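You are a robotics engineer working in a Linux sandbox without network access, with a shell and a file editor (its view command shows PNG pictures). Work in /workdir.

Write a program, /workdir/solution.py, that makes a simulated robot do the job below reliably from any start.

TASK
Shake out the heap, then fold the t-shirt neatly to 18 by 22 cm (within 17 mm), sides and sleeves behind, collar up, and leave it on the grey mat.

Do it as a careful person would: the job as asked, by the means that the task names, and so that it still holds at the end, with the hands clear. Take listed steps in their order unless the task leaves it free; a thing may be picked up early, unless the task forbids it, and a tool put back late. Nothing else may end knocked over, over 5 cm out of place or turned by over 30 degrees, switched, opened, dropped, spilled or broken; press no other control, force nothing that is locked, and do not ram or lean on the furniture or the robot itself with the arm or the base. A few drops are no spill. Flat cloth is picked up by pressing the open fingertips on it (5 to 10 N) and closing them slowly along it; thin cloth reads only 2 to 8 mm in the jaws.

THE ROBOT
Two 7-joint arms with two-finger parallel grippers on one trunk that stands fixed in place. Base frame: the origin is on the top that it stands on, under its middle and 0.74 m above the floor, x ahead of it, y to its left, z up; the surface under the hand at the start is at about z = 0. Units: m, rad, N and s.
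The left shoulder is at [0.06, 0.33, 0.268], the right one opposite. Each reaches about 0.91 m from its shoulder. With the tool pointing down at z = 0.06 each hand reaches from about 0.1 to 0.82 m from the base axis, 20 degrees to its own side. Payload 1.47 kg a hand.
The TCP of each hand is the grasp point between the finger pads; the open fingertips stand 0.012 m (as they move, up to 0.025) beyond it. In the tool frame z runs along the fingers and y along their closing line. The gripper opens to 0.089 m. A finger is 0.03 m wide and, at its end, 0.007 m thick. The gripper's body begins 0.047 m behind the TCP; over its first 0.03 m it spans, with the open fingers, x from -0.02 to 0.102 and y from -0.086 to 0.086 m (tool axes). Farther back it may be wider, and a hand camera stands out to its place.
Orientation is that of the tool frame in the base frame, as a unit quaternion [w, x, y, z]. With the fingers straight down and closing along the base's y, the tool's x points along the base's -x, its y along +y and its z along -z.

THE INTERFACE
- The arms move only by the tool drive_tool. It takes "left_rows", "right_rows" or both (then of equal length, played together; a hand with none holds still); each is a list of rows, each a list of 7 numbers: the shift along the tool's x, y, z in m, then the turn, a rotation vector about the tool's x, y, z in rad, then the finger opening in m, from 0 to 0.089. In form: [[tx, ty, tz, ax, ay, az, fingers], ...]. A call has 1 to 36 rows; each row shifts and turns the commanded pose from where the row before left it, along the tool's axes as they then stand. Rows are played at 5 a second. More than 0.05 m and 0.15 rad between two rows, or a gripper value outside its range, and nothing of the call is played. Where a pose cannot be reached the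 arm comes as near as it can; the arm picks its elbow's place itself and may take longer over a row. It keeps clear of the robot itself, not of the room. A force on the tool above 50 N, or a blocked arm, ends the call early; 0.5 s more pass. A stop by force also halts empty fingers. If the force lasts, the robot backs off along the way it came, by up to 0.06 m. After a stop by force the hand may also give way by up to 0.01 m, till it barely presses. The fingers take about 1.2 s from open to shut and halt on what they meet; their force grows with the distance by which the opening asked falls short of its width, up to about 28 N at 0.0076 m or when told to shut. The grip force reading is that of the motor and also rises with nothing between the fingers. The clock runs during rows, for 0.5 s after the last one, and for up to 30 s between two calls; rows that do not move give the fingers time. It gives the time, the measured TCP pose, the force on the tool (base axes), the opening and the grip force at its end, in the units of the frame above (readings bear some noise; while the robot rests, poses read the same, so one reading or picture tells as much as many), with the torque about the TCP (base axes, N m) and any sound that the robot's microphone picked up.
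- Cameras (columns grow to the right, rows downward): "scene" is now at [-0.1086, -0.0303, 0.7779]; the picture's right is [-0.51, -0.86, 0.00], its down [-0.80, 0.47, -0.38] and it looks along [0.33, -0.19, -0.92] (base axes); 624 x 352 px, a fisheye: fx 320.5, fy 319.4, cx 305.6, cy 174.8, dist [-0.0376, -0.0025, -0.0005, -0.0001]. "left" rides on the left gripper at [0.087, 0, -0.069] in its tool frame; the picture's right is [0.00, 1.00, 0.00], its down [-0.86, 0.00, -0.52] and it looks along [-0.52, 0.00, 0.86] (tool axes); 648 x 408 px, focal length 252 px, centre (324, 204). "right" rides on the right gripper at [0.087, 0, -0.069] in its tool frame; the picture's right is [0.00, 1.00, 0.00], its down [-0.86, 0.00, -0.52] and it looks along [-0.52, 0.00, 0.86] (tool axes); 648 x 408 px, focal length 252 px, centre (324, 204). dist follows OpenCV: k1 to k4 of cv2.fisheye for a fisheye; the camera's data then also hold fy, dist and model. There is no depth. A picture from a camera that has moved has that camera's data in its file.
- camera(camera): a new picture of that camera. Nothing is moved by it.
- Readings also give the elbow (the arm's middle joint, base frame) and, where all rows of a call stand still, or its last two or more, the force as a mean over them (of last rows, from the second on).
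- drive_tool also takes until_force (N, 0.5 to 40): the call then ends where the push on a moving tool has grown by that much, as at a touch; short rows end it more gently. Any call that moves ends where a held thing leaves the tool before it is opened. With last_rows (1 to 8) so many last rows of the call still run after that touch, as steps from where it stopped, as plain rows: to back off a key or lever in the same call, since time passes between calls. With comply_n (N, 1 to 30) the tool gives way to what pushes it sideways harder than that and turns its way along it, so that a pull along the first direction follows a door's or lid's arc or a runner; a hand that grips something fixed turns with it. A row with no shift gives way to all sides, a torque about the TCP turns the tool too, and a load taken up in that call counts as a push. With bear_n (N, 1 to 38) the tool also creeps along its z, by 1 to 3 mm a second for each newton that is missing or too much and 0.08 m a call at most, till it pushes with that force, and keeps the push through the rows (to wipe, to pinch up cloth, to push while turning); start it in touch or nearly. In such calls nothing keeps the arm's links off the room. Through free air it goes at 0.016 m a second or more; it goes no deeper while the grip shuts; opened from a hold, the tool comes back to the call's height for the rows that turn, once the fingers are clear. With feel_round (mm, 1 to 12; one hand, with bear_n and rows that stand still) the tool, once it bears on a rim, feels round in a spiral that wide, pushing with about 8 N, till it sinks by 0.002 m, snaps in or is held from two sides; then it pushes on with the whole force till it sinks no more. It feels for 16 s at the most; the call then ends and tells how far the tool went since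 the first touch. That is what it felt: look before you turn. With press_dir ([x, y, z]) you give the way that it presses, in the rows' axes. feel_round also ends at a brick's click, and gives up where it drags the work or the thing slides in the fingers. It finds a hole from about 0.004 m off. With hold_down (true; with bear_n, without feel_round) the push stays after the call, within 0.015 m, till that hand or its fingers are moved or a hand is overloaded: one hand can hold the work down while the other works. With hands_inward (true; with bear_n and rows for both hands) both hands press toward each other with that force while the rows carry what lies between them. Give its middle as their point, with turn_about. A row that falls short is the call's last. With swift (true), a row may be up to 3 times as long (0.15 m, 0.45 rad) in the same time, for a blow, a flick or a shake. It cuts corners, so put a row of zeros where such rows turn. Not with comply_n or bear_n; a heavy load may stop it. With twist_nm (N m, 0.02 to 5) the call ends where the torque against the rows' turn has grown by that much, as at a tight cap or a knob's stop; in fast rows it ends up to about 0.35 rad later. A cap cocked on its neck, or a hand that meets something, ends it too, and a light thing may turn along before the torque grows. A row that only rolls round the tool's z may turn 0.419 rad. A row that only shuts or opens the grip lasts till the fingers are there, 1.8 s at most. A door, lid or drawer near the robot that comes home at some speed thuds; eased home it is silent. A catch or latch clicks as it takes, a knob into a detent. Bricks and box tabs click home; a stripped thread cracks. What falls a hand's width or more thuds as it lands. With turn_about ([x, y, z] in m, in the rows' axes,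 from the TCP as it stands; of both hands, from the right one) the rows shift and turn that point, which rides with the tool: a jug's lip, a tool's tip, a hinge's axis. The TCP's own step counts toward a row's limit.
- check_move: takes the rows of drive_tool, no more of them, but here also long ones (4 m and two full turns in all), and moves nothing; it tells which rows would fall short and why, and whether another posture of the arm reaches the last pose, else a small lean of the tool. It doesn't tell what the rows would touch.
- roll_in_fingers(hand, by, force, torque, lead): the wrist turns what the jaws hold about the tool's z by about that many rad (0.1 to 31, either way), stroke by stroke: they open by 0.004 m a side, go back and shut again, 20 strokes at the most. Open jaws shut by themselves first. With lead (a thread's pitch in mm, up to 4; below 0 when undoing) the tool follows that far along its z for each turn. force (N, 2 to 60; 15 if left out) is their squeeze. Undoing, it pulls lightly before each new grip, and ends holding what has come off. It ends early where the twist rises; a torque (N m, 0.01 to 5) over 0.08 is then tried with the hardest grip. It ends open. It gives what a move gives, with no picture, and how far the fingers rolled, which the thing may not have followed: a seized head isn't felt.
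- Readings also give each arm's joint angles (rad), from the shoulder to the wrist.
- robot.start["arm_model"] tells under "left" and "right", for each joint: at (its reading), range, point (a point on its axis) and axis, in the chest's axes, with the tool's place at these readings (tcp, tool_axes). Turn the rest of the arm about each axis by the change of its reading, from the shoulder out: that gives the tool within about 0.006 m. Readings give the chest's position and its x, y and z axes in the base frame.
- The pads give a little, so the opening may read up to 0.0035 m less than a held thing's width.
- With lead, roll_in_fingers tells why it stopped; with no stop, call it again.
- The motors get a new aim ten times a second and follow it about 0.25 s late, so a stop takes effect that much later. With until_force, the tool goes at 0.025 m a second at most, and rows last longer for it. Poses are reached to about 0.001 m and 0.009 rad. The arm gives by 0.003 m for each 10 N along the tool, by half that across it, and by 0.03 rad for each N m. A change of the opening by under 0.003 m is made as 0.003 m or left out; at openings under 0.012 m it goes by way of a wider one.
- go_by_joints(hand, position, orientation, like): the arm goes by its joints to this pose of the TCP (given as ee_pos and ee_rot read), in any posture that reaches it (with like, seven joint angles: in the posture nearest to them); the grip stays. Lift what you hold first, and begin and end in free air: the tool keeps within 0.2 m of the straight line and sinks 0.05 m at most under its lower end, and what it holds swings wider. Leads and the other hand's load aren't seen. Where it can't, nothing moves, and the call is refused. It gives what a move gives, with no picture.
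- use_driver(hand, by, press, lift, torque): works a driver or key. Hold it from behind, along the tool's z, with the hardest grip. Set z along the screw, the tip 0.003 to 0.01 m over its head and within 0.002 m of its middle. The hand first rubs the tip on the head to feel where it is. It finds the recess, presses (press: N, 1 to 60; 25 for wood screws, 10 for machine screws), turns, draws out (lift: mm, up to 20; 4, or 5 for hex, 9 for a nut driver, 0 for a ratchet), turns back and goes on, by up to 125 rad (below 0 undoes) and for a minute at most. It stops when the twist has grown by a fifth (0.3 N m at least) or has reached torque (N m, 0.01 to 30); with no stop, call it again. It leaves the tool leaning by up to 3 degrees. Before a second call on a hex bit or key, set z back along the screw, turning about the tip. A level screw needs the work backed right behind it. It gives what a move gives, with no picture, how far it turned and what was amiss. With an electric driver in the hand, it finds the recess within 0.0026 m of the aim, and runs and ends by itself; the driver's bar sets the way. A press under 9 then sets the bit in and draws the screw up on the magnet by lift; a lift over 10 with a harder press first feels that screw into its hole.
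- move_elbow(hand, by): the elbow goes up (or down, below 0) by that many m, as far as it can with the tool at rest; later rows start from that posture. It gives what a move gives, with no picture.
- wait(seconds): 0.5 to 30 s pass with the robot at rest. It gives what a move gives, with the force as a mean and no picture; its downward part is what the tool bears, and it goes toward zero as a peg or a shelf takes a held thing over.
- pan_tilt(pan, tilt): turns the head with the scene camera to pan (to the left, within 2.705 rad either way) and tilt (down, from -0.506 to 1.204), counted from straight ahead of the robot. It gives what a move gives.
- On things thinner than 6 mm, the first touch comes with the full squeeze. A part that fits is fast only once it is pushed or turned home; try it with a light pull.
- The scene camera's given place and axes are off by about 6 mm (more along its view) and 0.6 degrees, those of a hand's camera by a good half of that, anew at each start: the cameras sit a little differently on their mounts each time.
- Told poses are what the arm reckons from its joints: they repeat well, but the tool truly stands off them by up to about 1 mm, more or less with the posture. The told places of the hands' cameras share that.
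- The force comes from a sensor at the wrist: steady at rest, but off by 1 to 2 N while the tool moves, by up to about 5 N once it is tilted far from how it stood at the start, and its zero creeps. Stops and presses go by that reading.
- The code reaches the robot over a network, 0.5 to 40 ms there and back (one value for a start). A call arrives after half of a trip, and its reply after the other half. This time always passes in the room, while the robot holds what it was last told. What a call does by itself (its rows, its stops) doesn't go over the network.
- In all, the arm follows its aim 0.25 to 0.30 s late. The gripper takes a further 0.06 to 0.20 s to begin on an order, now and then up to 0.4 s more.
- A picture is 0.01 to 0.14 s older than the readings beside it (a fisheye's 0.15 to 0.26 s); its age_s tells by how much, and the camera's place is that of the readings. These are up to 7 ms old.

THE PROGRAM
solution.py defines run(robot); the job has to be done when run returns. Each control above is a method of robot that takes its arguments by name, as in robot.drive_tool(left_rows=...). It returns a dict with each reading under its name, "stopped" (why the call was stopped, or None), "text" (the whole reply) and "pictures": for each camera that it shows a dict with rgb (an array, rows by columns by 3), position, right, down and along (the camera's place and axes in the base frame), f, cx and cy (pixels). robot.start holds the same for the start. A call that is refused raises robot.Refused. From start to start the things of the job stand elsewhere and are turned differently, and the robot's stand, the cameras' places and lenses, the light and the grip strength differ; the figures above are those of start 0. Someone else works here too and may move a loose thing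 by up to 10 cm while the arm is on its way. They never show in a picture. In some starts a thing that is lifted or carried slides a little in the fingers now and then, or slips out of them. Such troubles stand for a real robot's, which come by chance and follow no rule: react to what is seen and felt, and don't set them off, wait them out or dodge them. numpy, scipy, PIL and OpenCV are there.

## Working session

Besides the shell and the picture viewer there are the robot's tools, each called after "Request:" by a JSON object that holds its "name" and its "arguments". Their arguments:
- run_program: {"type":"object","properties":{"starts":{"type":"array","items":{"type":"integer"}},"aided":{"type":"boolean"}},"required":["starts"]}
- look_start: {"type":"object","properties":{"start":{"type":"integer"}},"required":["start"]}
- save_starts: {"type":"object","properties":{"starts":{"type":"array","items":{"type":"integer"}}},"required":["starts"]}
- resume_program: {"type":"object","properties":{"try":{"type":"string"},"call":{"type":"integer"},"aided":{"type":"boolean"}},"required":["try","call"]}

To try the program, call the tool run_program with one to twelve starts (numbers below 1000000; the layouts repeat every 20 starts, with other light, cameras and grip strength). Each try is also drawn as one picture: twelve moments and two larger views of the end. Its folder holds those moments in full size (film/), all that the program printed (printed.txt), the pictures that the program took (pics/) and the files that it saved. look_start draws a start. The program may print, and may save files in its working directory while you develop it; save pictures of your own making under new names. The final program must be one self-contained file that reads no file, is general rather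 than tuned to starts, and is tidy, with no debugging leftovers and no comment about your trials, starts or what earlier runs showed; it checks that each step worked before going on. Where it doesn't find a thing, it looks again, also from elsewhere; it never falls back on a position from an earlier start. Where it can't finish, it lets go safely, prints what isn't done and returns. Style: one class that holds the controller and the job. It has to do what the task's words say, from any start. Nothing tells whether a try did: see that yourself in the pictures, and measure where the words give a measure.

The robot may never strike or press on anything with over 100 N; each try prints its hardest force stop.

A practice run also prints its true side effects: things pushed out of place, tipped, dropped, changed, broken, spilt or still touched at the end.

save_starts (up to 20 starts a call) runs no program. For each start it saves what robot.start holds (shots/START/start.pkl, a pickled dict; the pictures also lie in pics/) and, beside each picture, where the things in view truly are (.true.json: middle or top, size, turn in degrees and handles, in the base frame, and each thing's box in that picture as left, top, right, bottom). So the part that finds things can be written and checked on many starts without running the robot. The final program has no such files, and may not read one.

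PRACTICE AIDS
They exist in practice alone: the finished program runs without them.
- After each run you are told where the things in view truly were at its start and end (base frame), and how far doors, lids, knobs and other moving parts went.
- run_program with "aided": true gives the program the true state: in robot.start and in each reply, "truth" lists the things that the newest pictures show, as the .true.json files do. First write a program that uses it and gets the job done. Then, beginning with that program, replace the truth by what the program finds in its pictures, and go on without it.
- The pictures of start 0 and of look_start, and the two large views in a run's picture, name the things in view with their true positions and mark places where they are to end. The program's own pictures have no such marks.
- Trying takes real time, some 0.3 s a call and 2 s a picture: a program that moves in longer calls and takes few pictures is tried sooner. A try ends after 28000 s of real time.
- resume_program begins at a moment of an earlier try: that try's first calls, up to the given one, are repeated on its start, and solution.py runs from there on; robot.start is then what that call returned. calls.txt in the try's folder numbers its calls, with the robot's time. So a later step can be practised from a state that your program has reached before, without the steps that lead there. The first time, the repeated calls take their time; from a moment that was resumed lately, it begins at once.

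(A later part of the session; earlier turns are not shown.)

```bash
cd /workdir && cat src/c_job.py
```

```text
# ---------------------------------------------------------------- paths, in the shirt's frame

def arc(start, end, yaw, rise, drop, lean, count):
    """Poses that carry a pinched point over a fold and bring it down again, the fingers leaning toward the fold."""
    angles = np.linspace(0, np.pi, count)
    part = (1 - np.cos(angles)) / 2
    back = unit(heading(np.subtract(start, end)))
    path = np.zeros((count, 6))
    path[:, 4:] = lean * part[:, None] * back
    path[:, :2] = np.asarray(start) + part[:, None] * (np.asarray(end) - start) - TOUCH * path[:, 4:]
    path[:, 2] = TOUCH * np.cos(lean * part) + rise * np.sin(angles) + drop * part
    path[:, 3] = yaw
    return path


def side_fold(side, line, cuff, hem, count=4):
    """The paths of the cuff and of the side seam near the hem in a fold along across = side * line."""
    paths = []
    for across, along in (cuff, hem):
        reach = side * across - line
        paths.append(arc((across, along), (side * (line - reach + V['short']), along), V['side_yaw'],
                         V['rise'] * reach, V['side_drop'], V['side_lean'], count))
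    return paths


def lay_profile(depth):
    """Distance from the end and height of hands that lay down cloth that hangs so deep."""
    return np.array([[depth + 0.05, depth + TOUCH + 0.03], [depth - 0.04, depth + TOUCH - 0.025],
                     [0.6 * depth - 0.01, 0.6 * depth + TOUCH], [0.3 * depth + 0.015, 0.3 * depth + TOUCH + 0.015],
                     [0.04, TOUCH + 0.035], [0, TOUCH + V['lay_drop']]])


def overall(margins):
    """One figure for several clearances: the least counts most."""
    margins = np.minimum(np.stack(np.broadcast_arrays(*margins)), COMFORT)
    return margins.min(0) + 0.1 * (margins.mean(0) - margins.min(0))


PACKAGE = np.array([[-WIDTH / 2, 0], [WIDTH / 2, 0], [WIDTH / 2, LENGTH], [-WIDTH / 2, LENGTH]])


class Setback(Exception):
    """A step didn't go as planned; the hands let go and the shirt is looked at anew."""


class ShirtFolder:
    def __init__(self, robot):
        self.robot = robot
        self.reading = robot.start
        self.pose = {hand: REST[hand].copy() for hand in HANDS}
        self.opening = {hand: WIDE for hand in HANDS}
        self.random = np.random.default_rng(0)
        self.mat = self.table = self.room = self.shirt = None
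        self.clutter = np.zeros(GRID.shape[:2], bool)
        self.from_clutter = distance_from(self.clutter)
        self.expected = None

    # ------------------------------------------------------------ controls

    def call(self, control, **arguments):
        try:
            reply = getattr(self.robot, control)(**arguments)
        except self.robot.Refused as refusal:
            raise Setback(f"{control} was refused: {refusal}")
        self.reading = {**self.reading, **reply}
        if reply.get("stopped"):
            for hand in HANDS:
                self.pose[hand][:3] = self.position(hand)
                self.pose[hand][3] += wrap(heading(self.rotation(hand).apply([1, 0, 0])) - self.pose[hand][3])
            raise Setback(reply["stopped"])
        return reply

    def position(self, hand):
        return np.array(self.reading[hand + "_ee_pos"])

    def rotation(self, hand):
        return Rotation.from_quat(np.roll(self.reading[hand + "_ee_rot"], -1))

    def view(self, camera, height=0.005):
        picture = self.call("camera", camera=camera)["pictures"][camera]
        return from_above(picture, self.opening.get(camera), height)

    def play(self, paths, **options):
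        """Plays one row for each pose of the hands' paths, pausing for the elbows when an arm swings far."""
        paths = {hand: np.array(path) for hand, path in paths.items()}
        swung = np.max([np.cumsum(abs(np.diff(heading(np.vstack([self.pose[hand], path])[:, :2] - SHOULDER[hand]))))
                        for hand, path in paths.items()], 0)
        pieces = np.ceil(max(swung[-1] / 0.8, 0.1))
        piece = np.ceil(swung / (swung[-1] + 1e-6) * pieces).clip(1) + np.arange(len(swung)) // 36
        for number in np.unique(piece) if not options else [None]:
            rows = {}
            for hand, path in paths.items():
                position, rotation = self.position(hand), self.rotation(hand)
                rows[hand + "_rows"] = []
                for pose in path if options else path[piece == number]:
                    goal = orientation(hand, pose)
                    row = [*rotation.inv().apply(pose[:3] - position), *(rotation.inv() * goal).as_rotvec()]
                    rows[hand + "_rows"].append([*map(float, row), self.opening[hand]])
                    position, rotation, self.pose[hand] = pose[:3], goal, pose.copy()
            self.call("drive_tool", **rows, **options)
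            for hand in paths:
                if norm(self.position(hand) - self.pose[hand][:3]) > 0.025:
                    raise Setback(f"the {hand} hand fell short")
                aside = (self.reading[hand + "_elbow"][:2] - SHOULDER[hand]) @ unit(heading(self.pose[hand][:2] - SHOULDER[hand]) + np.pi / 2)
                if abs(aside) > 0.07 and self.pose[hand][2] > 0.06:
                    self.call("move_elbow", hand=hand, by=0.1)
                    self.note('elbow', hand, aside, self.reading[hand + "_elbow"], self.pose[hand])

    def move(self, paths, step=0.045, **options):
        """Moves the hands together through the poses of their paths, in rows that aren't too long."""
        dense = {hand: [] for hand in paths}
        last = {hand: (self.position(hand), self.rotation(hand)) for hand in paths}
        starts = {hand: np.r_[self.position(hand), self.pose[hand][3:]] for hand in paths}
        for goals in zip(*paths.values()):
            for count in range(1, 120):
                legs = {hand: np.linspace(starts[hand], goal, count + 1)[1:] for hand, goal in zip(paths, goals)}
                turns = {hand: Rotation.concatenate([last[hand][1]] + [orientation(hand, pose) for pose in leg])
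                         for hand, leg in legs.items()}
                if all(norm(leg[0, :3] - last[hand][0]) <= step
                       and (turns[hand][:-1].inv() * turns[hand][1:]).magnitude().max() < 0.135
                       for hand, leg in legs.items()):
                    break
            for hand, leg in legs.items():
                dense[hand] += list(leg)
                starts[hand], last[hand] = leg[-1], (leg[-1, :3], turns[hand][-1])
        self.play(dense, **options)

    def at_height(self, hands, height):
        return {hand: [np.r_[self.pose[hand][:2], height, self.pose[hand][3:]]] for hand in hands}

    def straighten(self, hand):
        """Brings an arm to rest in its plain posture."""
        self.call("go_by_joints", hand=hand, position=REST[hand][:3].tolist(), like=PLAIN_POSTURE,
                  orientation=np.roll(orientation(hand, REST[hand]).as_quat(), 1).tolist())
        self.pose[hand] = REST[hand].copy()

    def swing(self, hand, start, goal, count=10):
        """A path through free air that keeps its distance from the arm's own base."""
        offsets = np.array([start[:2], goal[:2]]) - SHOULDER[hand]
        path = np.linspace(start, goal, count)
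        path[:, :2] = SHOULDER[hand] + np.linspace(*norm(offsets), count)[:, None] * unit(np.linspace(*heading(offsets), count))
        return path

    def travel(self, goals):
        """Takes empty hands to these poses, and the other one to rest, by the clearest of a few ways."""
        goals = {**REST, **goals}
        mixed = [{**self.pose, hand: pose} for hand in HANDS for pose in (goals[hand], REST[hand])]
        ways = [[goals]] + [[halfway, goals] for halfway in mixed] + [[REST, goals]]
        ways += [[REST, {**REST, hand: goals[hand]}, goals] for hand in HANDS]

        def paths(way):
            stops = [self.pose] + way
            return {hand: np.vstack([self.swing(hand, a[hand], b[hand])[1:] for a, b in zip(stops, stops[1:])])
                    for hand in HANDS}

        def gap(way):
            return min(between_arms(*paths(way).values()).min(), between_arms(*goals.values()) - 1e-3, 0.02)

        chosen = paths(max(ways, key=gap))
        chosen = {hand: path for hand, path in chosen.items() if abs(path - self.pose[hand]).max() > 1e-3}
        if chosen:
            self.move({hand: path[2::3] for hand, path in chosen.items()})

    # ------------------------------------------------------------ what is clear

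    def clearance(self, plan):
        """For each step of a plan (hand: poses), how far the arms stay from limits, walls and each other."""
        margins = [between_arms(plan["left"], plan["right"])] if len(plan) == 2 else []
        for hand, pose in plan.items():
            discs, elbow, reach = arm_discs(hand, pose)
            posts = norm(discs[..., :4, None, :] - POSTS[:, :2]) - DISC_RADII[:4, None] - POSTS[:, 2]
            posts[..., 2:] += 0.2 * np.maximum(pose[..., 2] - 0.05, 0)[..., None, None]
            margins += [reach, posts.min((-1, -2)), norm(elbow - [-0.07, 0]) - 0.14,
                        (inside(self.room, discs) - DISC_RADII).min(-1), inside(self.room, elbow) - 0.1,
                        0.15 * (WRIST_RANGE - abs(wrist_angle(hand, pose)))]
        return np.min(np.broadcast_arrays(*margins), 0)

    def ground(self, points):
        """How far cloth at these points lies from the table's edges, the robot and other things."""
        posts = (norm(points[..., None, :] - POSTS[:, :2]) - POSTS[:, 2]).min(-1)
        return np.minimum(np.minimum(inside(self.table, points), posts), sample(self.from_clutter, points) - 0.04)

    def grips(self, frame, paths, flips=(0, np.pi)):
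        """Every way of giving these paths to the hands, each with its clearance."""
        paths = [place_poses(frame, path) for path in paths]
        on_table = np.min([inside(self.table, path[..., 0, :2]) - 0.02 for path in paths], 0)
        for hands in itertools.permutations(HANDS, len(paths)):
            for turns in itertools.product(flips, repeat=len(paths)):
                plan = {hand: unwound(hand, path, turn) for hand, path, turn in zip(hands, paths, turns)}
                twist = sum(abs(wrist_angle(hand, path[..., 0, :])) for hand, path in plan.items())
                margin = np.minimum(self.clearance({**REST, **plan}).min(-1), on_table)
                yield plan, np.minimum(margin, COMFORT) - 0.0005 * twist

    def best_grip(self, frame, paths, flips=(0, np.pi)):
        return max(self.grips(frame, paths, flips), key=lambda grip: grip[1])

    def grip_margin(self, frames, paths):
        return np.max([margin for _, margin in self.grips(frames, paths)], 0)

    def search(self, footprint, score):
        """The frame, among those at which a footprint lies on the table, that scores best."""
        frames = self.random.uniform([0.08, -0.55, -np.pi], [0.75, 0.65, np.pi], (40000, 3))
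        points = place(frames, footprint)
        rough = np.minimum(self.ground(points), points[..., 0] - 0.05).min(-1)
        frames = frames[rough >= min(-0.02, np.sort(rough)[-400])][:1200]
        for spread in (0.025, 0.012, 0.005):
            best = frames[np.argsort(-score(frames))[:10]]
            frames = np.vstack([best, np.repeat(best, 20, 0) + self.random.normal(0, spread, (200, 3)) * [1, 1, 4]])
        scores = score(frames)
        return frames[scores.argmax()], scores.max()

    # ------------------------------------------------------------ looking

    def survey(self):
        """Looks round with the head, and returns its views."""
        views = []
        for pan in (1.1, -1.1, 0.0):
            self.call("pan_tilt", pan=pan, tilt=1.0)
            views.append(self.view("scene", 0.0))
        return views

    def look_down(self, point, opening=WIDE, height=0.005):
        """A view from high above a point of the table, with the fingers at its near border."""
        options = []
        for hand in HANDS:
            radius, out = norm(point - SHOULDER[hand]), unit(heading(point - SHOULDER[hand]))
            lean = np.clip((radius - 0.25) / 0.63, 0, 0.45)
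            spot = SHOULDER[hand] + np.clip(radius + 0.12 - 0.63 * lean, 0.37, 0.62) * out
            pose = np.r_[spot, 0.48, heading(out), lean * out]
            margin = min(self.clearance({**REST, hand: pose}), 0.02)
            options.append((margin - 0.02 * abs(radius - 0.45), hand, pose))
        _, hand, pose = max(options, key=lambda option: option[0])
        self.opening = {hand: opening for hand in HANDS}
        self.travel({hand: pose})
        while abs(self.reading[hand + "_opening"] - opening) > 0.005:
            self.move({hand: [pose] * 3})
        return self.view(hand, height)

    def note_clutter(self, view, shirt):
        colours = against_mat(view)
        if colours:
            seen = view.seen & (inside(self.table, GRID) > 0)
            other = opened((colours[0] < -0.35) & seen & ~(shirt.mask if shirt else False), 4)
            self.clutter[seen] = (other & (norm(GRID) > 0.1))[seen]
            self.from_clutter = distance_from(self.clutter)

    def places_to_look(self):
        """Where the shirt is expected, then where the head sees it, then all over the table."""
        if self.expected is not None:
            yield self.expected
        self.travel({})
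        for view in self.survey():
            view.seen &= inside(self.table, GRID) > -0.1
            shirt = find_shirt(view)
            if shirt:
                yield shirt.middle
        for across in (-0.55, 0.55, 0.0):
            yield np.array([0.35, across])

    def look(self):
        """Finds the shirt and sees all of it from above."""
        for point in self.places_to_look():
            view = None
            for opening in (WIDE, WIDE, 0.012):
                view = merged(self.look_down(point, opening), view)
                view.seen &= inside(self.table, GRID) > -0.2
                shirt = find_shirt(view)
                self.note_clutter(view, shirt)
                if shirt is None or shirt.whole and norm(shirt.middle - point) < 0.12:
                    break
                point = shirt.middle
            if shirt:
                self.shirt, self.expected = shirt, shirt.middle
                self.note('look', shirt.middle, shirt.area, len(shirt.print), shirt.whole)
                return shirt
        raise Setback("the shirt is nowhere to be seen")

    def shift_seen(self, hand, point):
        """By how much the cloth round a point lies otherwise under the hand than it did from high above."""
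        view = self.view(hand)

        def differing(radius, shifts):
            near = (norm(GRID - point) < radius) & view.seen
            cells, yellow = GRID[near][::3], view.yellow[near][::3] > 0.28
            return ((sample(self.shirt.outside, cells - shifts[:, None]) < 0) != yellow).mean(1)

        shifts = np.mgrid[-8:9, -8:9].reshape(2, -1).T * CELL
        wrong = differing(0.06, shifts)
        best = np.argmin(wrong + 1.5 * norm(shifts))
        self.note('hover', hand, shifts[best], wrong[best], wrong[len(shifts) // 2], differing(0.18, shifts[best, None]))
        if wrong[best] > 0.25:
            raise Setback("the shirt no longer lies where it was seen")
        return shifts[best]

    # ------------------------------------------------------------ handling cloth

    def pinch(self, poses):
        """Presses the open fingertips on the cloth at these poses and closes them slowly.

        Returns for each hand how far it had to go from its pose to meet the cloth as planned."""
        self.opening.update({hand: V['span'] for hand in poses})
        self.travel({hand: np.r_[pose[:2], HOVER, pose[3:]] for hand, pose in poses.items()})
        shifts = {hand: self.shift_seen(hand, pose[:2]) for hand, pose in poses.items()}
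        self.move({hand: [np.r_[pose[:2] + shifts[hand], height, pose[3:]] for height in (0.07, TOUCH + 0.006)]
                   for hand, pose in poses.items()})
        rows = [[0.0] * 6 + [V['span'] * part] for part in (1, 1, 0.75, 0.5, 0.25, 0, 0)]
        self.opening.update({hand: 0.0 for hand in poses})
        self.call("drive_tool", **{hand + "_rows": rows for hand in poses}, bear_n=6)
        self.check_held(poses)
        return shifts

    def check_held(self, hands):
        self.note('held', [(hand[0], self.reading[hand + "_opening"], self.position(hand), self.reading[hand + "_ft_force"]) for hand in hands])
        for hand in hands:
            if self.reading[hand + "_opening"] < 0.0006:
                raise Setback(f"the {hand} hand holds no cloth")

    def release(self, hands):
        self.opening.update({hand: V['span'] + 0.005 for hand in hands})
        self.move({hand: [self.pose[hand]] * 2 for hand in hands})
        self.move(self.at_height(hands, max(HOVER, *(self.pose[hand][2] + 0.03 for hand in hands))))

    def shake(self, hands, stroke):
        jerk = np.r_[stroke, 0, 0, 0]
        self.play({hand: [self.pose[hand] + part * jerk for part in (1, 1, 0, 0, 1, 1, 0, 0)] for hand in hands}, swift=True)
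        self.check_held(hands)

    def stretch(self, limit):
        """Draws the hands apart until the cloth between them is taut, and returns their distance."""
        while True:
            line = (self.pose["left"] - self.pose["right"])[:2]
            pull = (np.subtract(self.reading["right_ft_force"], self.reading["left_ft_force"]))[:2] @ line / norm(line) / 2
            self.note('stretch', norm(line), pull)
            if pull > 2 or norm(line) > limit:
                return norm(line)
            step = np.r_[line / norm(line) * (0.015 if pull < 0.7 else 0.005), 0, 0, 0, 0]
            self.move({"left": [self.pose["left"] + step], "right": [self.pose["right"] - step]})

    def let_go(self):
        """Lowers whatever the hands hold onto the table, opens them and brings them to rest."""
        holding = [hand for hand in HANDS if self.opening[hand] == 0 and self.reading[hand + "_opening"] > 0.0006]
        steps = [lambda: self.lower(holding), lambda: self.release(HANDS), lambda: self.travel({})]
        for step in steps + [lambda hand=hand: self.straighten(hand) for hand in HANDS]:
            try:
                step()
            except Setback as setback:
                print("While letting go:", setback)

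    def lower(self, hands):
        if hands and max(self.pose[hand][2] for hand in hands) > HOVER:
            middle = np.mean([self.pose[hand][:2] for hand in hands], 0)
            shifts = np.mgrid[-15:16, -15:16].reshape(2, -1).T * 0.02
            plan = {hand: np.array([np.r_[self.pose[hand][:2] + shift * (hand in hands), 0.1, self.pose[hand][3:]]
                                    for shift in shifts]) for hand in HANDS}
            worth = np.minimum(self.ground(middle + shifts), 0.2) + 10 * np.minimum(self.clearance(plan), 0)
            best = np.argmax(worth - 0.05 * norm(shifts))
            self.move({hand: [np.r_[plan[hand][best, :2], self.pose[hand][2:]], plan[hand][best]] for hand in hands})
            self.expected = middle + shifts[best]

    # ------------------------------------------------------------ shaking out and laying down

    def carrying(self, hold, frames, width, start):
        """The hands' paths from the start, by the place for shaking, to a held edge laid down at these frames.

        The cloth trails along the frame's heading; hold.side tells on which side of it the first hand is."""
        profile = lay_profile(hold.depth)
        profile = np.vstack([[0.55 * hold.depth, min(hold.depth + 0.13, 0.57)], profile])
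        centres = place(frames, profile[:, :1] * [0, 1])
        heights = np.broadcast_to(profile[:, 1], centres.shape[:-1])
        first = np.mean([pose[:2] for pose in start.values()], 0)
        lift = max(0.2, next(iter(start.values()))[2])
        part = np.linspace(0, 1, 5)[:-1]
        centres = np.concatenate([first + part[:, None] * (centres[..., :1, :] - first), centres], -2)
        heights = np.concatenate([lift + np.sqrt(part) * (heights[..., :1] - lift), heights], -1)
        part = np.r_[part, np.ones(len(profile))]
        if len(start) == 1:
            (hand, pose), = start.items()
            yaw = heading(centres - SHOULDER[hand]) + wrist_angle(hand, pose) * (1 - part)
            return {hand: np.concatenate([centres, np.stack([heights, yaw, 0 * yaw, 0 * yaw], -1)], -1)}
        line = (start["left"] - start["right"])[:2]
        before, after = (wrap(angle - np.pi / 2) for angle in (heading(line), frames[..., 2] - hold.side * np.pi / 2))
        turn = (after - before)[..., None] * part
        half = np.where(np.arange(len(part)) < 4, norm(line), width)[:, None] / 2 * unit(heading(line) + turn)
        return {hand: np.concatenate([centres + sign * half, np.stack([heights, start[hand][3] + turn, 0 * turn, 0 * turn], -1)], -1)
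                for hand, sign in zip(HANDS, (1, -1))}

    def plan_lay(self, hold, width, start):
        """The best frame for laying down what is held, and its score."""
        def score(frames):
            plan = {**REST, **self.carrying(hold, frames, width, start)}
            for hand in start:
                twist = wrist_angle(hand, plan[hand])
                plan[hand][..., 3] -= twist - np.clip(twist, -hold.twist, hold.twist)
            return overall([self.clearance(plan).min(-1), *hold.worth(frames)])

        return self.search(hold.footprint, score)

    def shake_out(self, hold, start, frame):
        """Pinches the cloth, lifts it, shakes it out and lays it down at the frame."""
        self.pinch(start)
        width = norm((start["left"] - start["right"])[:2]) if len(start) == 2 else 0
        self.move({hand: path[:5] for hand, path in self.carrying(hold, frame, width, start).items()})
        self.shake(start, [0, 0, -0.12])
        if len(start) == 2:
            width = self.stretch(hold.width) - 0.012
            if hold.width - width > 0.06:
                again, score = self.plan_lay(hold, width, {hand: self.pose[hand] for hand in HANDS})
                frame = again if score > -0.01 else frame
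            start = {hand: self.pose[hand] for hand in HANDS}
            self.move({hand: path[1:5] for hand, path in self.carrying(hold, frame, width, start).items()})
            self.shake(start, [*(0.08 * unit(frame[2])), 0])
            self.snap('hang')
        self.move({hand: path[5:] for hand, path in self.carrying(hold, frame, width, start).items()})
        self.check_held(start)
        self.release(start)
        self.expected = place(frame, [[0, 0.45 * hold.depth]])[0]

    def hang_by_tip(self, shirt):
        """Shakes the cloth out by one corner and lays it down as a strip."""
        options = []
        for tip in find_tips(shirt):
            plan, margin = self.best_grip(np.r_[tip.point, tip.direction], [[[0, 0, height, np.pi / 2, 0, 0] for height in (TOUCH, HOVER)]])
            worth = norm(tip.point - shirt.cells.mean(0)) - 0.2 * tip.blunt + self.random.normal(0, 0.005)
            options.append((worth + min(margin, 0.02) - (margin < -0.005), {hand: path[0] for hand, path in plan.items()}))
        start = max(options, key=lambda option: option[0])[1]
        footprint = np.array([[0, 0], [0, 0.5], [-0.12, 0.3], [0.12, 0.3], [-0.08, 0.45], [0.08, 0.45]])
        ends = [[[0, along, TOUCH, np.pi / 2, 0, 0]] for along in (0, 0.48)]
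        hold = SimpleNamespace(depth=0.46, twist=2.5, footprint=footprint, worth=lambda frames: [
            self.ground(place(frames, footprint)).min(-1), self.grip_margin(frames, ends),
            COMFORT - 0.05 * norm(place(frames, [[0, 0.25]])[..., 0, :] - MIDDLE)])
        frame, score = self.plan_lay(hold, 0, start)
        self.note('tip', start, frame, score)
        self.shake_out(hold, start, frame)

    def hang_by_ends(self, shirt):
        """Shakes the cloth out by its two farthest corners, if it is long enough for that."""
        options = []
        for a, b in itertools.combinations(find_tips(shirt), 2):
            length = norm(a.point - b.point)
            if length > 0.37:
                frame = np.r_[a.point, heading(b.point - a.point)]
                plan, margin = self.best_grip(frame, [[[0, along, TOUCH, np.pi / 2, 0, 0]] for along in (0, length)])
                if margin > -0.005:
                    options.append((length - 0.1 * (a.blunt + b.blunt) + self.random.normal(0, 0.004),
                                    {hand: path[0] for hand, path in plan.items()}))
        if not options:
            return False
        start = max(options, key=lambda option: option[0])[1]
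        footprint = np.array([[-0.25, 0], [0.25, 0], [-0.14, 0.3], [0.14, 0.3]])
        plans = []
        for side in (1, -1):
            hold = SimpleNamespace(depth=0.3, width=0.52, side=side, twist=2.5, footprint=footprint, worth=lambda frames: [
                self.ground(place(frames, footprint[:2])).min(-1), 0.5 * self.ground(place(frames, footprint[2:])).min(-1) + 0.01,
                COMFORT - 0.1 * norm(place(frames, [[0, 0.13]])[..., 0, :] - MIDDLE)])
            frame, score = self.plan_lay(hold, hold.width, start)
            plans.append((score - 0.005 * (np.cos(frame[2]) < 0), hold, frame))
        score, hold, frame = max(plans, key=lambda plan: plan[0])
        self.note('ends', start, frame, score, hold.side)
        self.shake_out(hold, start, frame)
        return True

    def hang_by_shoulders(self, frame, face_up):
        """Shakes the shirt out by its shoulders and lays it face down where it can be folded.

        Where that can't be reached, it is laid so that the hands can change shoulders."""
        across = V['sx']
        along = np.interp(across, HALF_OUTLINE[6:3:-1, 0], HALF_OUTLINE[6:3:-1, 1]) - V['s_in']
        paths = [[[side * across, along, TOUCH, V['s_yaw'], 0, 0]] for side in (1, -1)]
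        footprint = (HALF_OUTLINE[[1, 2, 4, 6], None] * [[1, -1], [-1, -1]] + [0, along]).reshape(-1, 2)

        def shirt_frames(frames):
            return np.concatenate([place(frames, [[0, along]])[..., 0, :], frames[..., 2:] + np.pi], -1)

        grips = sorted(self.grips(frame, paths), key=lambda grip: -grip[1])
        plans = []
        for first in HANDS:
            for plan, margin in [grip for grip in grips if next(iter(grip[0])) == first and grip[1] > -0.005][:2]:
                start = {hand: path[0] for hand, path in plan.items()}
                for side in (1, -1):
                    hold = SimpleNamespace(depth=along, width=2 * across, side=side, twist=9, footprint=footprint,
                                           worth=lambda frames: self.fold_margins(shirt_frames(frames)))
                    plans.append((*self.plan_lay(hold, hold.width, start), hold, start))
                if max(plan[1] for plan in plans) > 0.015:
                    break
        if not plans:
            return False
        self.note('shoulders', [(plan[0], plan[1], plan[2].side) for plan in plans])
        lay, score, hold, start = max(plans, key=lambda plan: plan[1])
        if score < -0.01:
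            return False
        self.shake_out(hold, start, lay)
        return True
```

```bash
cd /workdir && cat src/d_fold.py; cat dev/build.py dev/hook.py dev/b1.py
```

```text
    # ------------------------------------------------------------ folding

    def shift_to_mat(self, frames):
        """How far the folded shirt has to move along its axis to lie on the mat, and how well it then does."""
        shifts = np.arange(-0.14, 0.25, 0.01)
        corners = place(frames, (PACKAGE + shifts[:, None, None] * [0, 1]).reshape(-1, 2))
        margins = np.minimum(inside(self.mat, corners), self.ground(corners) - 0.04)
        margins = margins.reshape(*margins.shape[:-1], -1, 4).min(-1)
        best = np.argmax(np.minimum(margins, 0.03) - 0.05 * abs(shifts), -1)
        return shifts[best], np.take_along_axis(margins, best[..., None], -1)[..., 0]

    def fold_margins(self, frames):
        """The clearances of all folds of a shirt that lies flat at these frames."""
        shift, on_mat = self.shift_to_mat(frames)
        moved = frames + np.concatenate([shift[..., None] * unit(frames[..., 2]), 0 * shift[..., None]], -1)
        margins = [on_mat + 0.01, COMFORT - 0.05 * abs(shift), self.ground(place(frames, OUTLINE[::10])).min(-1) + 0.03]
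        for side in (1, -1):
            paths = side_fold(side, WIDTH / 2, (side * 0.215, 0.295), (side * 0.145, 0.05))
            both = self.grip_margin(frames, paths)
            margins.append(both if not V['single'] else np.maximum(both, np.minimum(*(self.grip_margin(frames, [path]) for path in paths)) - 0.01))
        margins.append(self.grip_margin(frames, [[[side * 0.068, 0.41, TOUCH, np.pi * (side < 0), 0, 0]] for side in (1, -1)]))
        margins.append(self.grip_margin(moved, [[[side * 0.068, along, height, np.pi * (side < 0), 0, 0]
                                                 for along, height in ((0.26, 0.24), (0.12, 0.15), (0.02, TOUCH))] for side in (1, -1)]))
        return margins

    def edge_seen(self, frame, start, direction):
        """Where the outline is met on the way from a point of the shirt; all in the shirt's frame."""
        points = np.asarray(start) + np.arange(0, 0.35, 0.001)[:, None] * direction
        return points[np.argmax(sample(self.shirt.outside, place(frame, points)) > 0)]

    def carry(self, frame, paths, flips=(0, np.pi)):
        """Pinches the cloth at the first poses of the paths, takes it through the others and lets it go."""
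        plan, margin = self.best_grip(frame, paths, flips)
        self.note('carry', {hand: path[[0, -1]] for hand, path in plan.items()}, margin)
        if margin < -0.015:
            raise Setback("the hands can't get at the fold")
        shifts = self.pinch({hand: path[0] for hand, path in plan.items()})
        self.snap('pinched', *plan)
        self.move({hand: path[1:] + np.r_[shifts[hand], 0, 0, 0, 0] for hand, path in plan.items()}, step=0.03)
        self.check_held(plan)
        self.snap('carried', *plan)
        self.release(plan)

    def fold_side(self, frame, side, line):
        """Folds one side with its sleeve onto the back."""
        cells = local(frame, self.shirt.cells)
        sleeve = cells[cells[:, 1] > 0.2]
        out = side * sleeve[:, 0]
        cuff = sleeve[out > out.max() - 0.018].mean(0)
        if V['cuff'] == 'mid':
            cuff = self.edge_seen(frame, (0, cuff[1] - 0.035), [side, 0]) - [side * V['inset'], 0]
        hem = self.edge_seen(frame, (0, V['hem_along']), [side, 0]) - [side * V['inset'], 0]
        paths = side_fold(side, line, cuff, hem, 9)
        self.note('side', side, line, cuff, hem)
        if self.grip_margin(frame, paths) > -0.005 and not V['alone']:
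            self.carry(frame, paths)
        else:
            for path in paths:
                self.carry(frame, [path])

    def fold_in_half(self, frame, left, right):
        """Folds the shoulders over onto the hem."""
        middle = (left + right) / 2
        paths = []
        for side in (1, -1) if V['top_hands'] == 2 else (0,):
            across = middle + side * 0.066
            top = self.edge_seen(frame, (across, 0.3), [0, 1])[1] - V['top_in']
            hem = self.edge_seen(frame, (middle, 0.1), [0, -1])[1]
            end = hem + 0.43 - top + V['top_short']
            paths.append(arc((across, top), (across, end), np.pi * (side < 0) + V['top_yaw'], V['top_rise'] * (top - end) / 2, V['top_drop'], V['top_lean'], 13))
            self.note('half', across, top, hem, end)
        self.carry(frame, paths)

    def refit(self, frame, part):
        return refine_pattern(self.shirt, frame, np.flatnonzero(part))[0]

    def side_edge(self, frame, side):
        edges = [self.edge_seen(frame, (0, along), [side, 0])[0] for along in np.arange(0.04, 0.39, 0.03)]
        self.note('edge', side, np.array(edges))
        return np.median(edges)

    def fold(self, frame):
        """Folds the shirt, which lies flat and face down at the frame."""
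        self.fold_side(frame, 1, WIDTH / 2)
        self.look()
        frame = self.refit(frame, (YOKE | BODY) & (OUTLINE[:, 0] < 0.06))
        right = self.side_edge(frame, 1)
        self.note('refit', frame)
        self.fold_side(frame, -1, WIDTH / 2)
        self.look()
        self.fold_in_half(frame, self.side_edge(frame, -1), self.side_edge(frame, 1))
        shirt = self.look()
        self.note('final', cv2.minAreaRect(np.float32(shirt.edge)), shirt.area)
        self.snap('final')
        self.slide(frame, np.array(V['slide_at']), np.array(V['slide_by']))
        shirt = self.look()
        self.note('final', cv2.minAreaRect(np.float32(shirt.edge)), shirt.area)

    def slide(self, frame, start, shift):
        yaw = heading(shift)
        plan, margin = self.best_grip(frame, [[[*start, TOUCH, yaw, 0, 0], [*(start + shift), TOUCH, yaw, 0, 0]]])
        (hand, path), = plan.items()
        self.note('slide', hand, path, margin)
        self.opening[hand] = WIDE
        self.travel({hand: np.r_[path[0, :2], HOVER, path[0, 3:]]})
        self.move({hand: [np.r_[path[0, :2], 0.04, path[0, 3:]]]})
        self.call("drive_tool", **{hand + "_rows": [[0.0] * 6 + [WIDE]] * 2}, bear_n=V['slide_n'])
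        self.note('pressed', self.position(hand), self.reading[hand + "_ft_force"])
        self.move({hand: [np.r_[path[1, :2], self.position(hand)[2], path[1, 3:]]]}, step=0.01, bear_n=V['slide_n'])
        self.note('slid', self.position(hand), self.reading[hand + "_ft_force"])
        self.snap('slid', hand)
        self.move(self.at_height([hand], HOVER))

    # ------------------------------------------------------------ the job

    def get_ready(self):
        """Brings the arms to rest and maps the table."""
        for hand in sorted(HANDS, key=lambda hand: -norm(self.position(hand)[:2] - REST["left"][:2] * [1, 0])):
            self.straighten(hand)
        views = self.survey()
        self.mat, self.table, self.room = map_table(views)
        for view in views:
            view.seen &= inside(self.table, GRID) > 0
        heap = max(filter(None, map(find_shirt, views)), key=lambda shirt: shirt.area, default=None)
        self.expected = heap and heap.middle
        views.append(self.look_down(MIDDLE, height=0.0))
        self.note_clutter(views[-1], find_shirt(views[-1]))
        self.note('map', self.mat, self.table, self.room, self.expected)

    def next_step(self):
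        """Does what the shirt's present state calls for, and tells whether the job is done."""
        shirt = self.look()
        face_up = len(shirt.print) > 300
        frame, error = fit_pattern(shirt, YOKE | BODY)
        self.note('whole', frame, error, face_up)
        if error < V['flat']:
            margins = self.fold_margins(frame)
            self.note('margins', np.array(margins))
            if min(margins) > -0.015:
                self.fold(frame)
                return True
        frame, error = fit_pattern(shirt, YOKE)
        self.note('yoke', frame, error)
        if not (error < V['yoke'] and self.hang_by_shoulders(frame, face_up) or self.hang_by_ends(shirt)):
            self.hang_by_tip(shirt)
        return False

    def run(self):
        self.get_ready()
        for _ in range(V['rounds']):
            try:
                if self.next_step():
                    break
            except Setback as setback:
                print("Starting over:", setback)
                self.note('setback', setback)
                self.let_go()
        self.travel({})


def run(robot):
    ShirtFolder(robot).run()
import glob,pickle,numpy as np,sys
DEF=dict(short=.015,side_yaw=1.5708,side_drop=.01,side_lean=0.,rise=.85,lay_drop=.004,span=.04,sx=.14,s_in=.012,s_yaw=0.,single=False,alone=False,
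 cuff='tip',inset=.008,hem_along=.03,top_in=.01,top_short=.01,top_rise=.85,top_drop=.015,top_lean=0.,flat=.006,yoke=.0032,top_hands=2,top_yaw=0.,slide_at=(0,.15),slide_by=(0,.08),slide_n=4,rounds=7,limit=400,snaps=True)
def source(): return ''.join(open(f).read() for f in sorted(glob.glob('src/[a-d]_*.py')))
def build(variants={},**d):
    VV={}
    for s,v in variants.items():
        st=pickle.load(open(f'shots/{s}/start.pkl','rb'))
        VV[tuple(np.round(st['pictures']['scene']['position'],4).tolist())]=v
    assert len(VV)==len(variants)
    open('solution.py','w').write(source()+f'\nV={dict(DEF,**d)!r}\nVARIANTS={VV!r}\n'+open('dev/hook.py').read())
if __name__=='__main__': build()


# ---- dev hook
import time as _time
np.set_printoptions(precision=3, suppress=True, linewidth=250)
_log = []
def _note(self, *a):
    line = 't%.1f r%.0f p%d ' % (self.reading['time'], _time.time() - _t0, self.pics) + ' '.join(
        ('%.4f' % x if isinstance(x, float) else str(x).replace('\n', '')) for x in a)
    if a[0] == 'look' and self.truth:
        line += ' TRUTH ' + str(self.truth)
    _log.append(line)
    open('log.txt', 'w').write('\n'.join(_log) + '\n')
def _snap(self, name, *hands):
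    if V['snaps']:
        for camera in hands or ['scene']:
            self.call('camera', camera=camera)
        self.note('snap', name)
_call = ShirtFolder.call
def _call2(self, control, **k):
    if self.reading['time'] > V['limit']:
        self.note('LIMIT'); raise SystemExit
    r = _call(self, control, **k)
    self.pics += len(r.get('pictures') or {})
    for t in r.get('truth') or []:
        if 'shirt' in t['name']:
            self.truth = {k: v for k, v in t.items() if k not in ('name', 'box')}
    return r
ShirtFolder.note, ShirtFolder.snap, ShirtFolder.call, ShirtFolder.pics, ShirtFolder.truth = _note, _snap, _call2, 0, None
_t0 = _time.time()
def run(robot):
    key = tuple(np.round(robot.start['pictures']['scene']['position'], 4).tolist()) if robot.start.get('pictures') else None
    V.update(VARIANTS.get(key, {}))
    job = ShirtFolder(robot)
    job.note('V', VARIANTS.get(key))
    try:
        job.run()
    except SystemExit:
        pass
    except Exception:
        import traceback
        job.note('EXC', traceback.format_exc()); print('EXC')
    job.note('end')
    print(_log[-2][:80] if len(_log) > 1 else '', _log[-1])
import sys;sys.path.insert(0,'dev')
from build import build
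K='sx s_in s_yaw side_yaw inset cuff side_lean alone top_in top_lean top_hands top_yaw slide_at slide_by slide_n'.split()
F=((0,.17),(0,.08));S=((.04,.11),(.08,0));B=((0,.07),(0,-.04))
T={1:(.14,.012,0,1.57,.008,'tip',0,0,.01,0,2,0,*F,4),3:(.11,.012,0,0,.008,'tip',0,0,.003,0,1,0,*S,4),6:(.17,.012,0,1.57,.008,'mid',0,0,.01,.5,2,0,*B,4),
7:(.14,.004,0,1.57,.002,'tip',0,0,.02,0,1,0,*F,2),8:(.14,.008,1.57,0,.004,'mid',0,0,.003,.5,2,0,*S,2),11:(.11,.004,0,1.57,.008,'tip',.5,0,.02,.5,2,0,*F,8),
12:(.17,.004,0,1.57,.008,'tip',0,1,.01,0,1,1.57,*S,8),19:(.11,.008,1.57,0,.008,'tip',.5,0,.01,.5,1,0,*B,2),21:(.17,.008,1.57,1.57,.002,'mid',.5,0,.003,0,2,0,*S,4),
27:(.14,.012,0,1.57,.008,'tip',0,0,.01,0,2,0,*F,4),31:(.14,.002,0,0,.008,'mid',0,1,.003,.5,1,0,*B,8),39:(.12,.008,0,1.57,.015,'tip',.5,0,.02,.5,1,1.57,*F,4)}
VV={s:dict(zip(K,v)) for s,v in T.items()};VV[27]['span']=.03
build(VV,limit=300)
```

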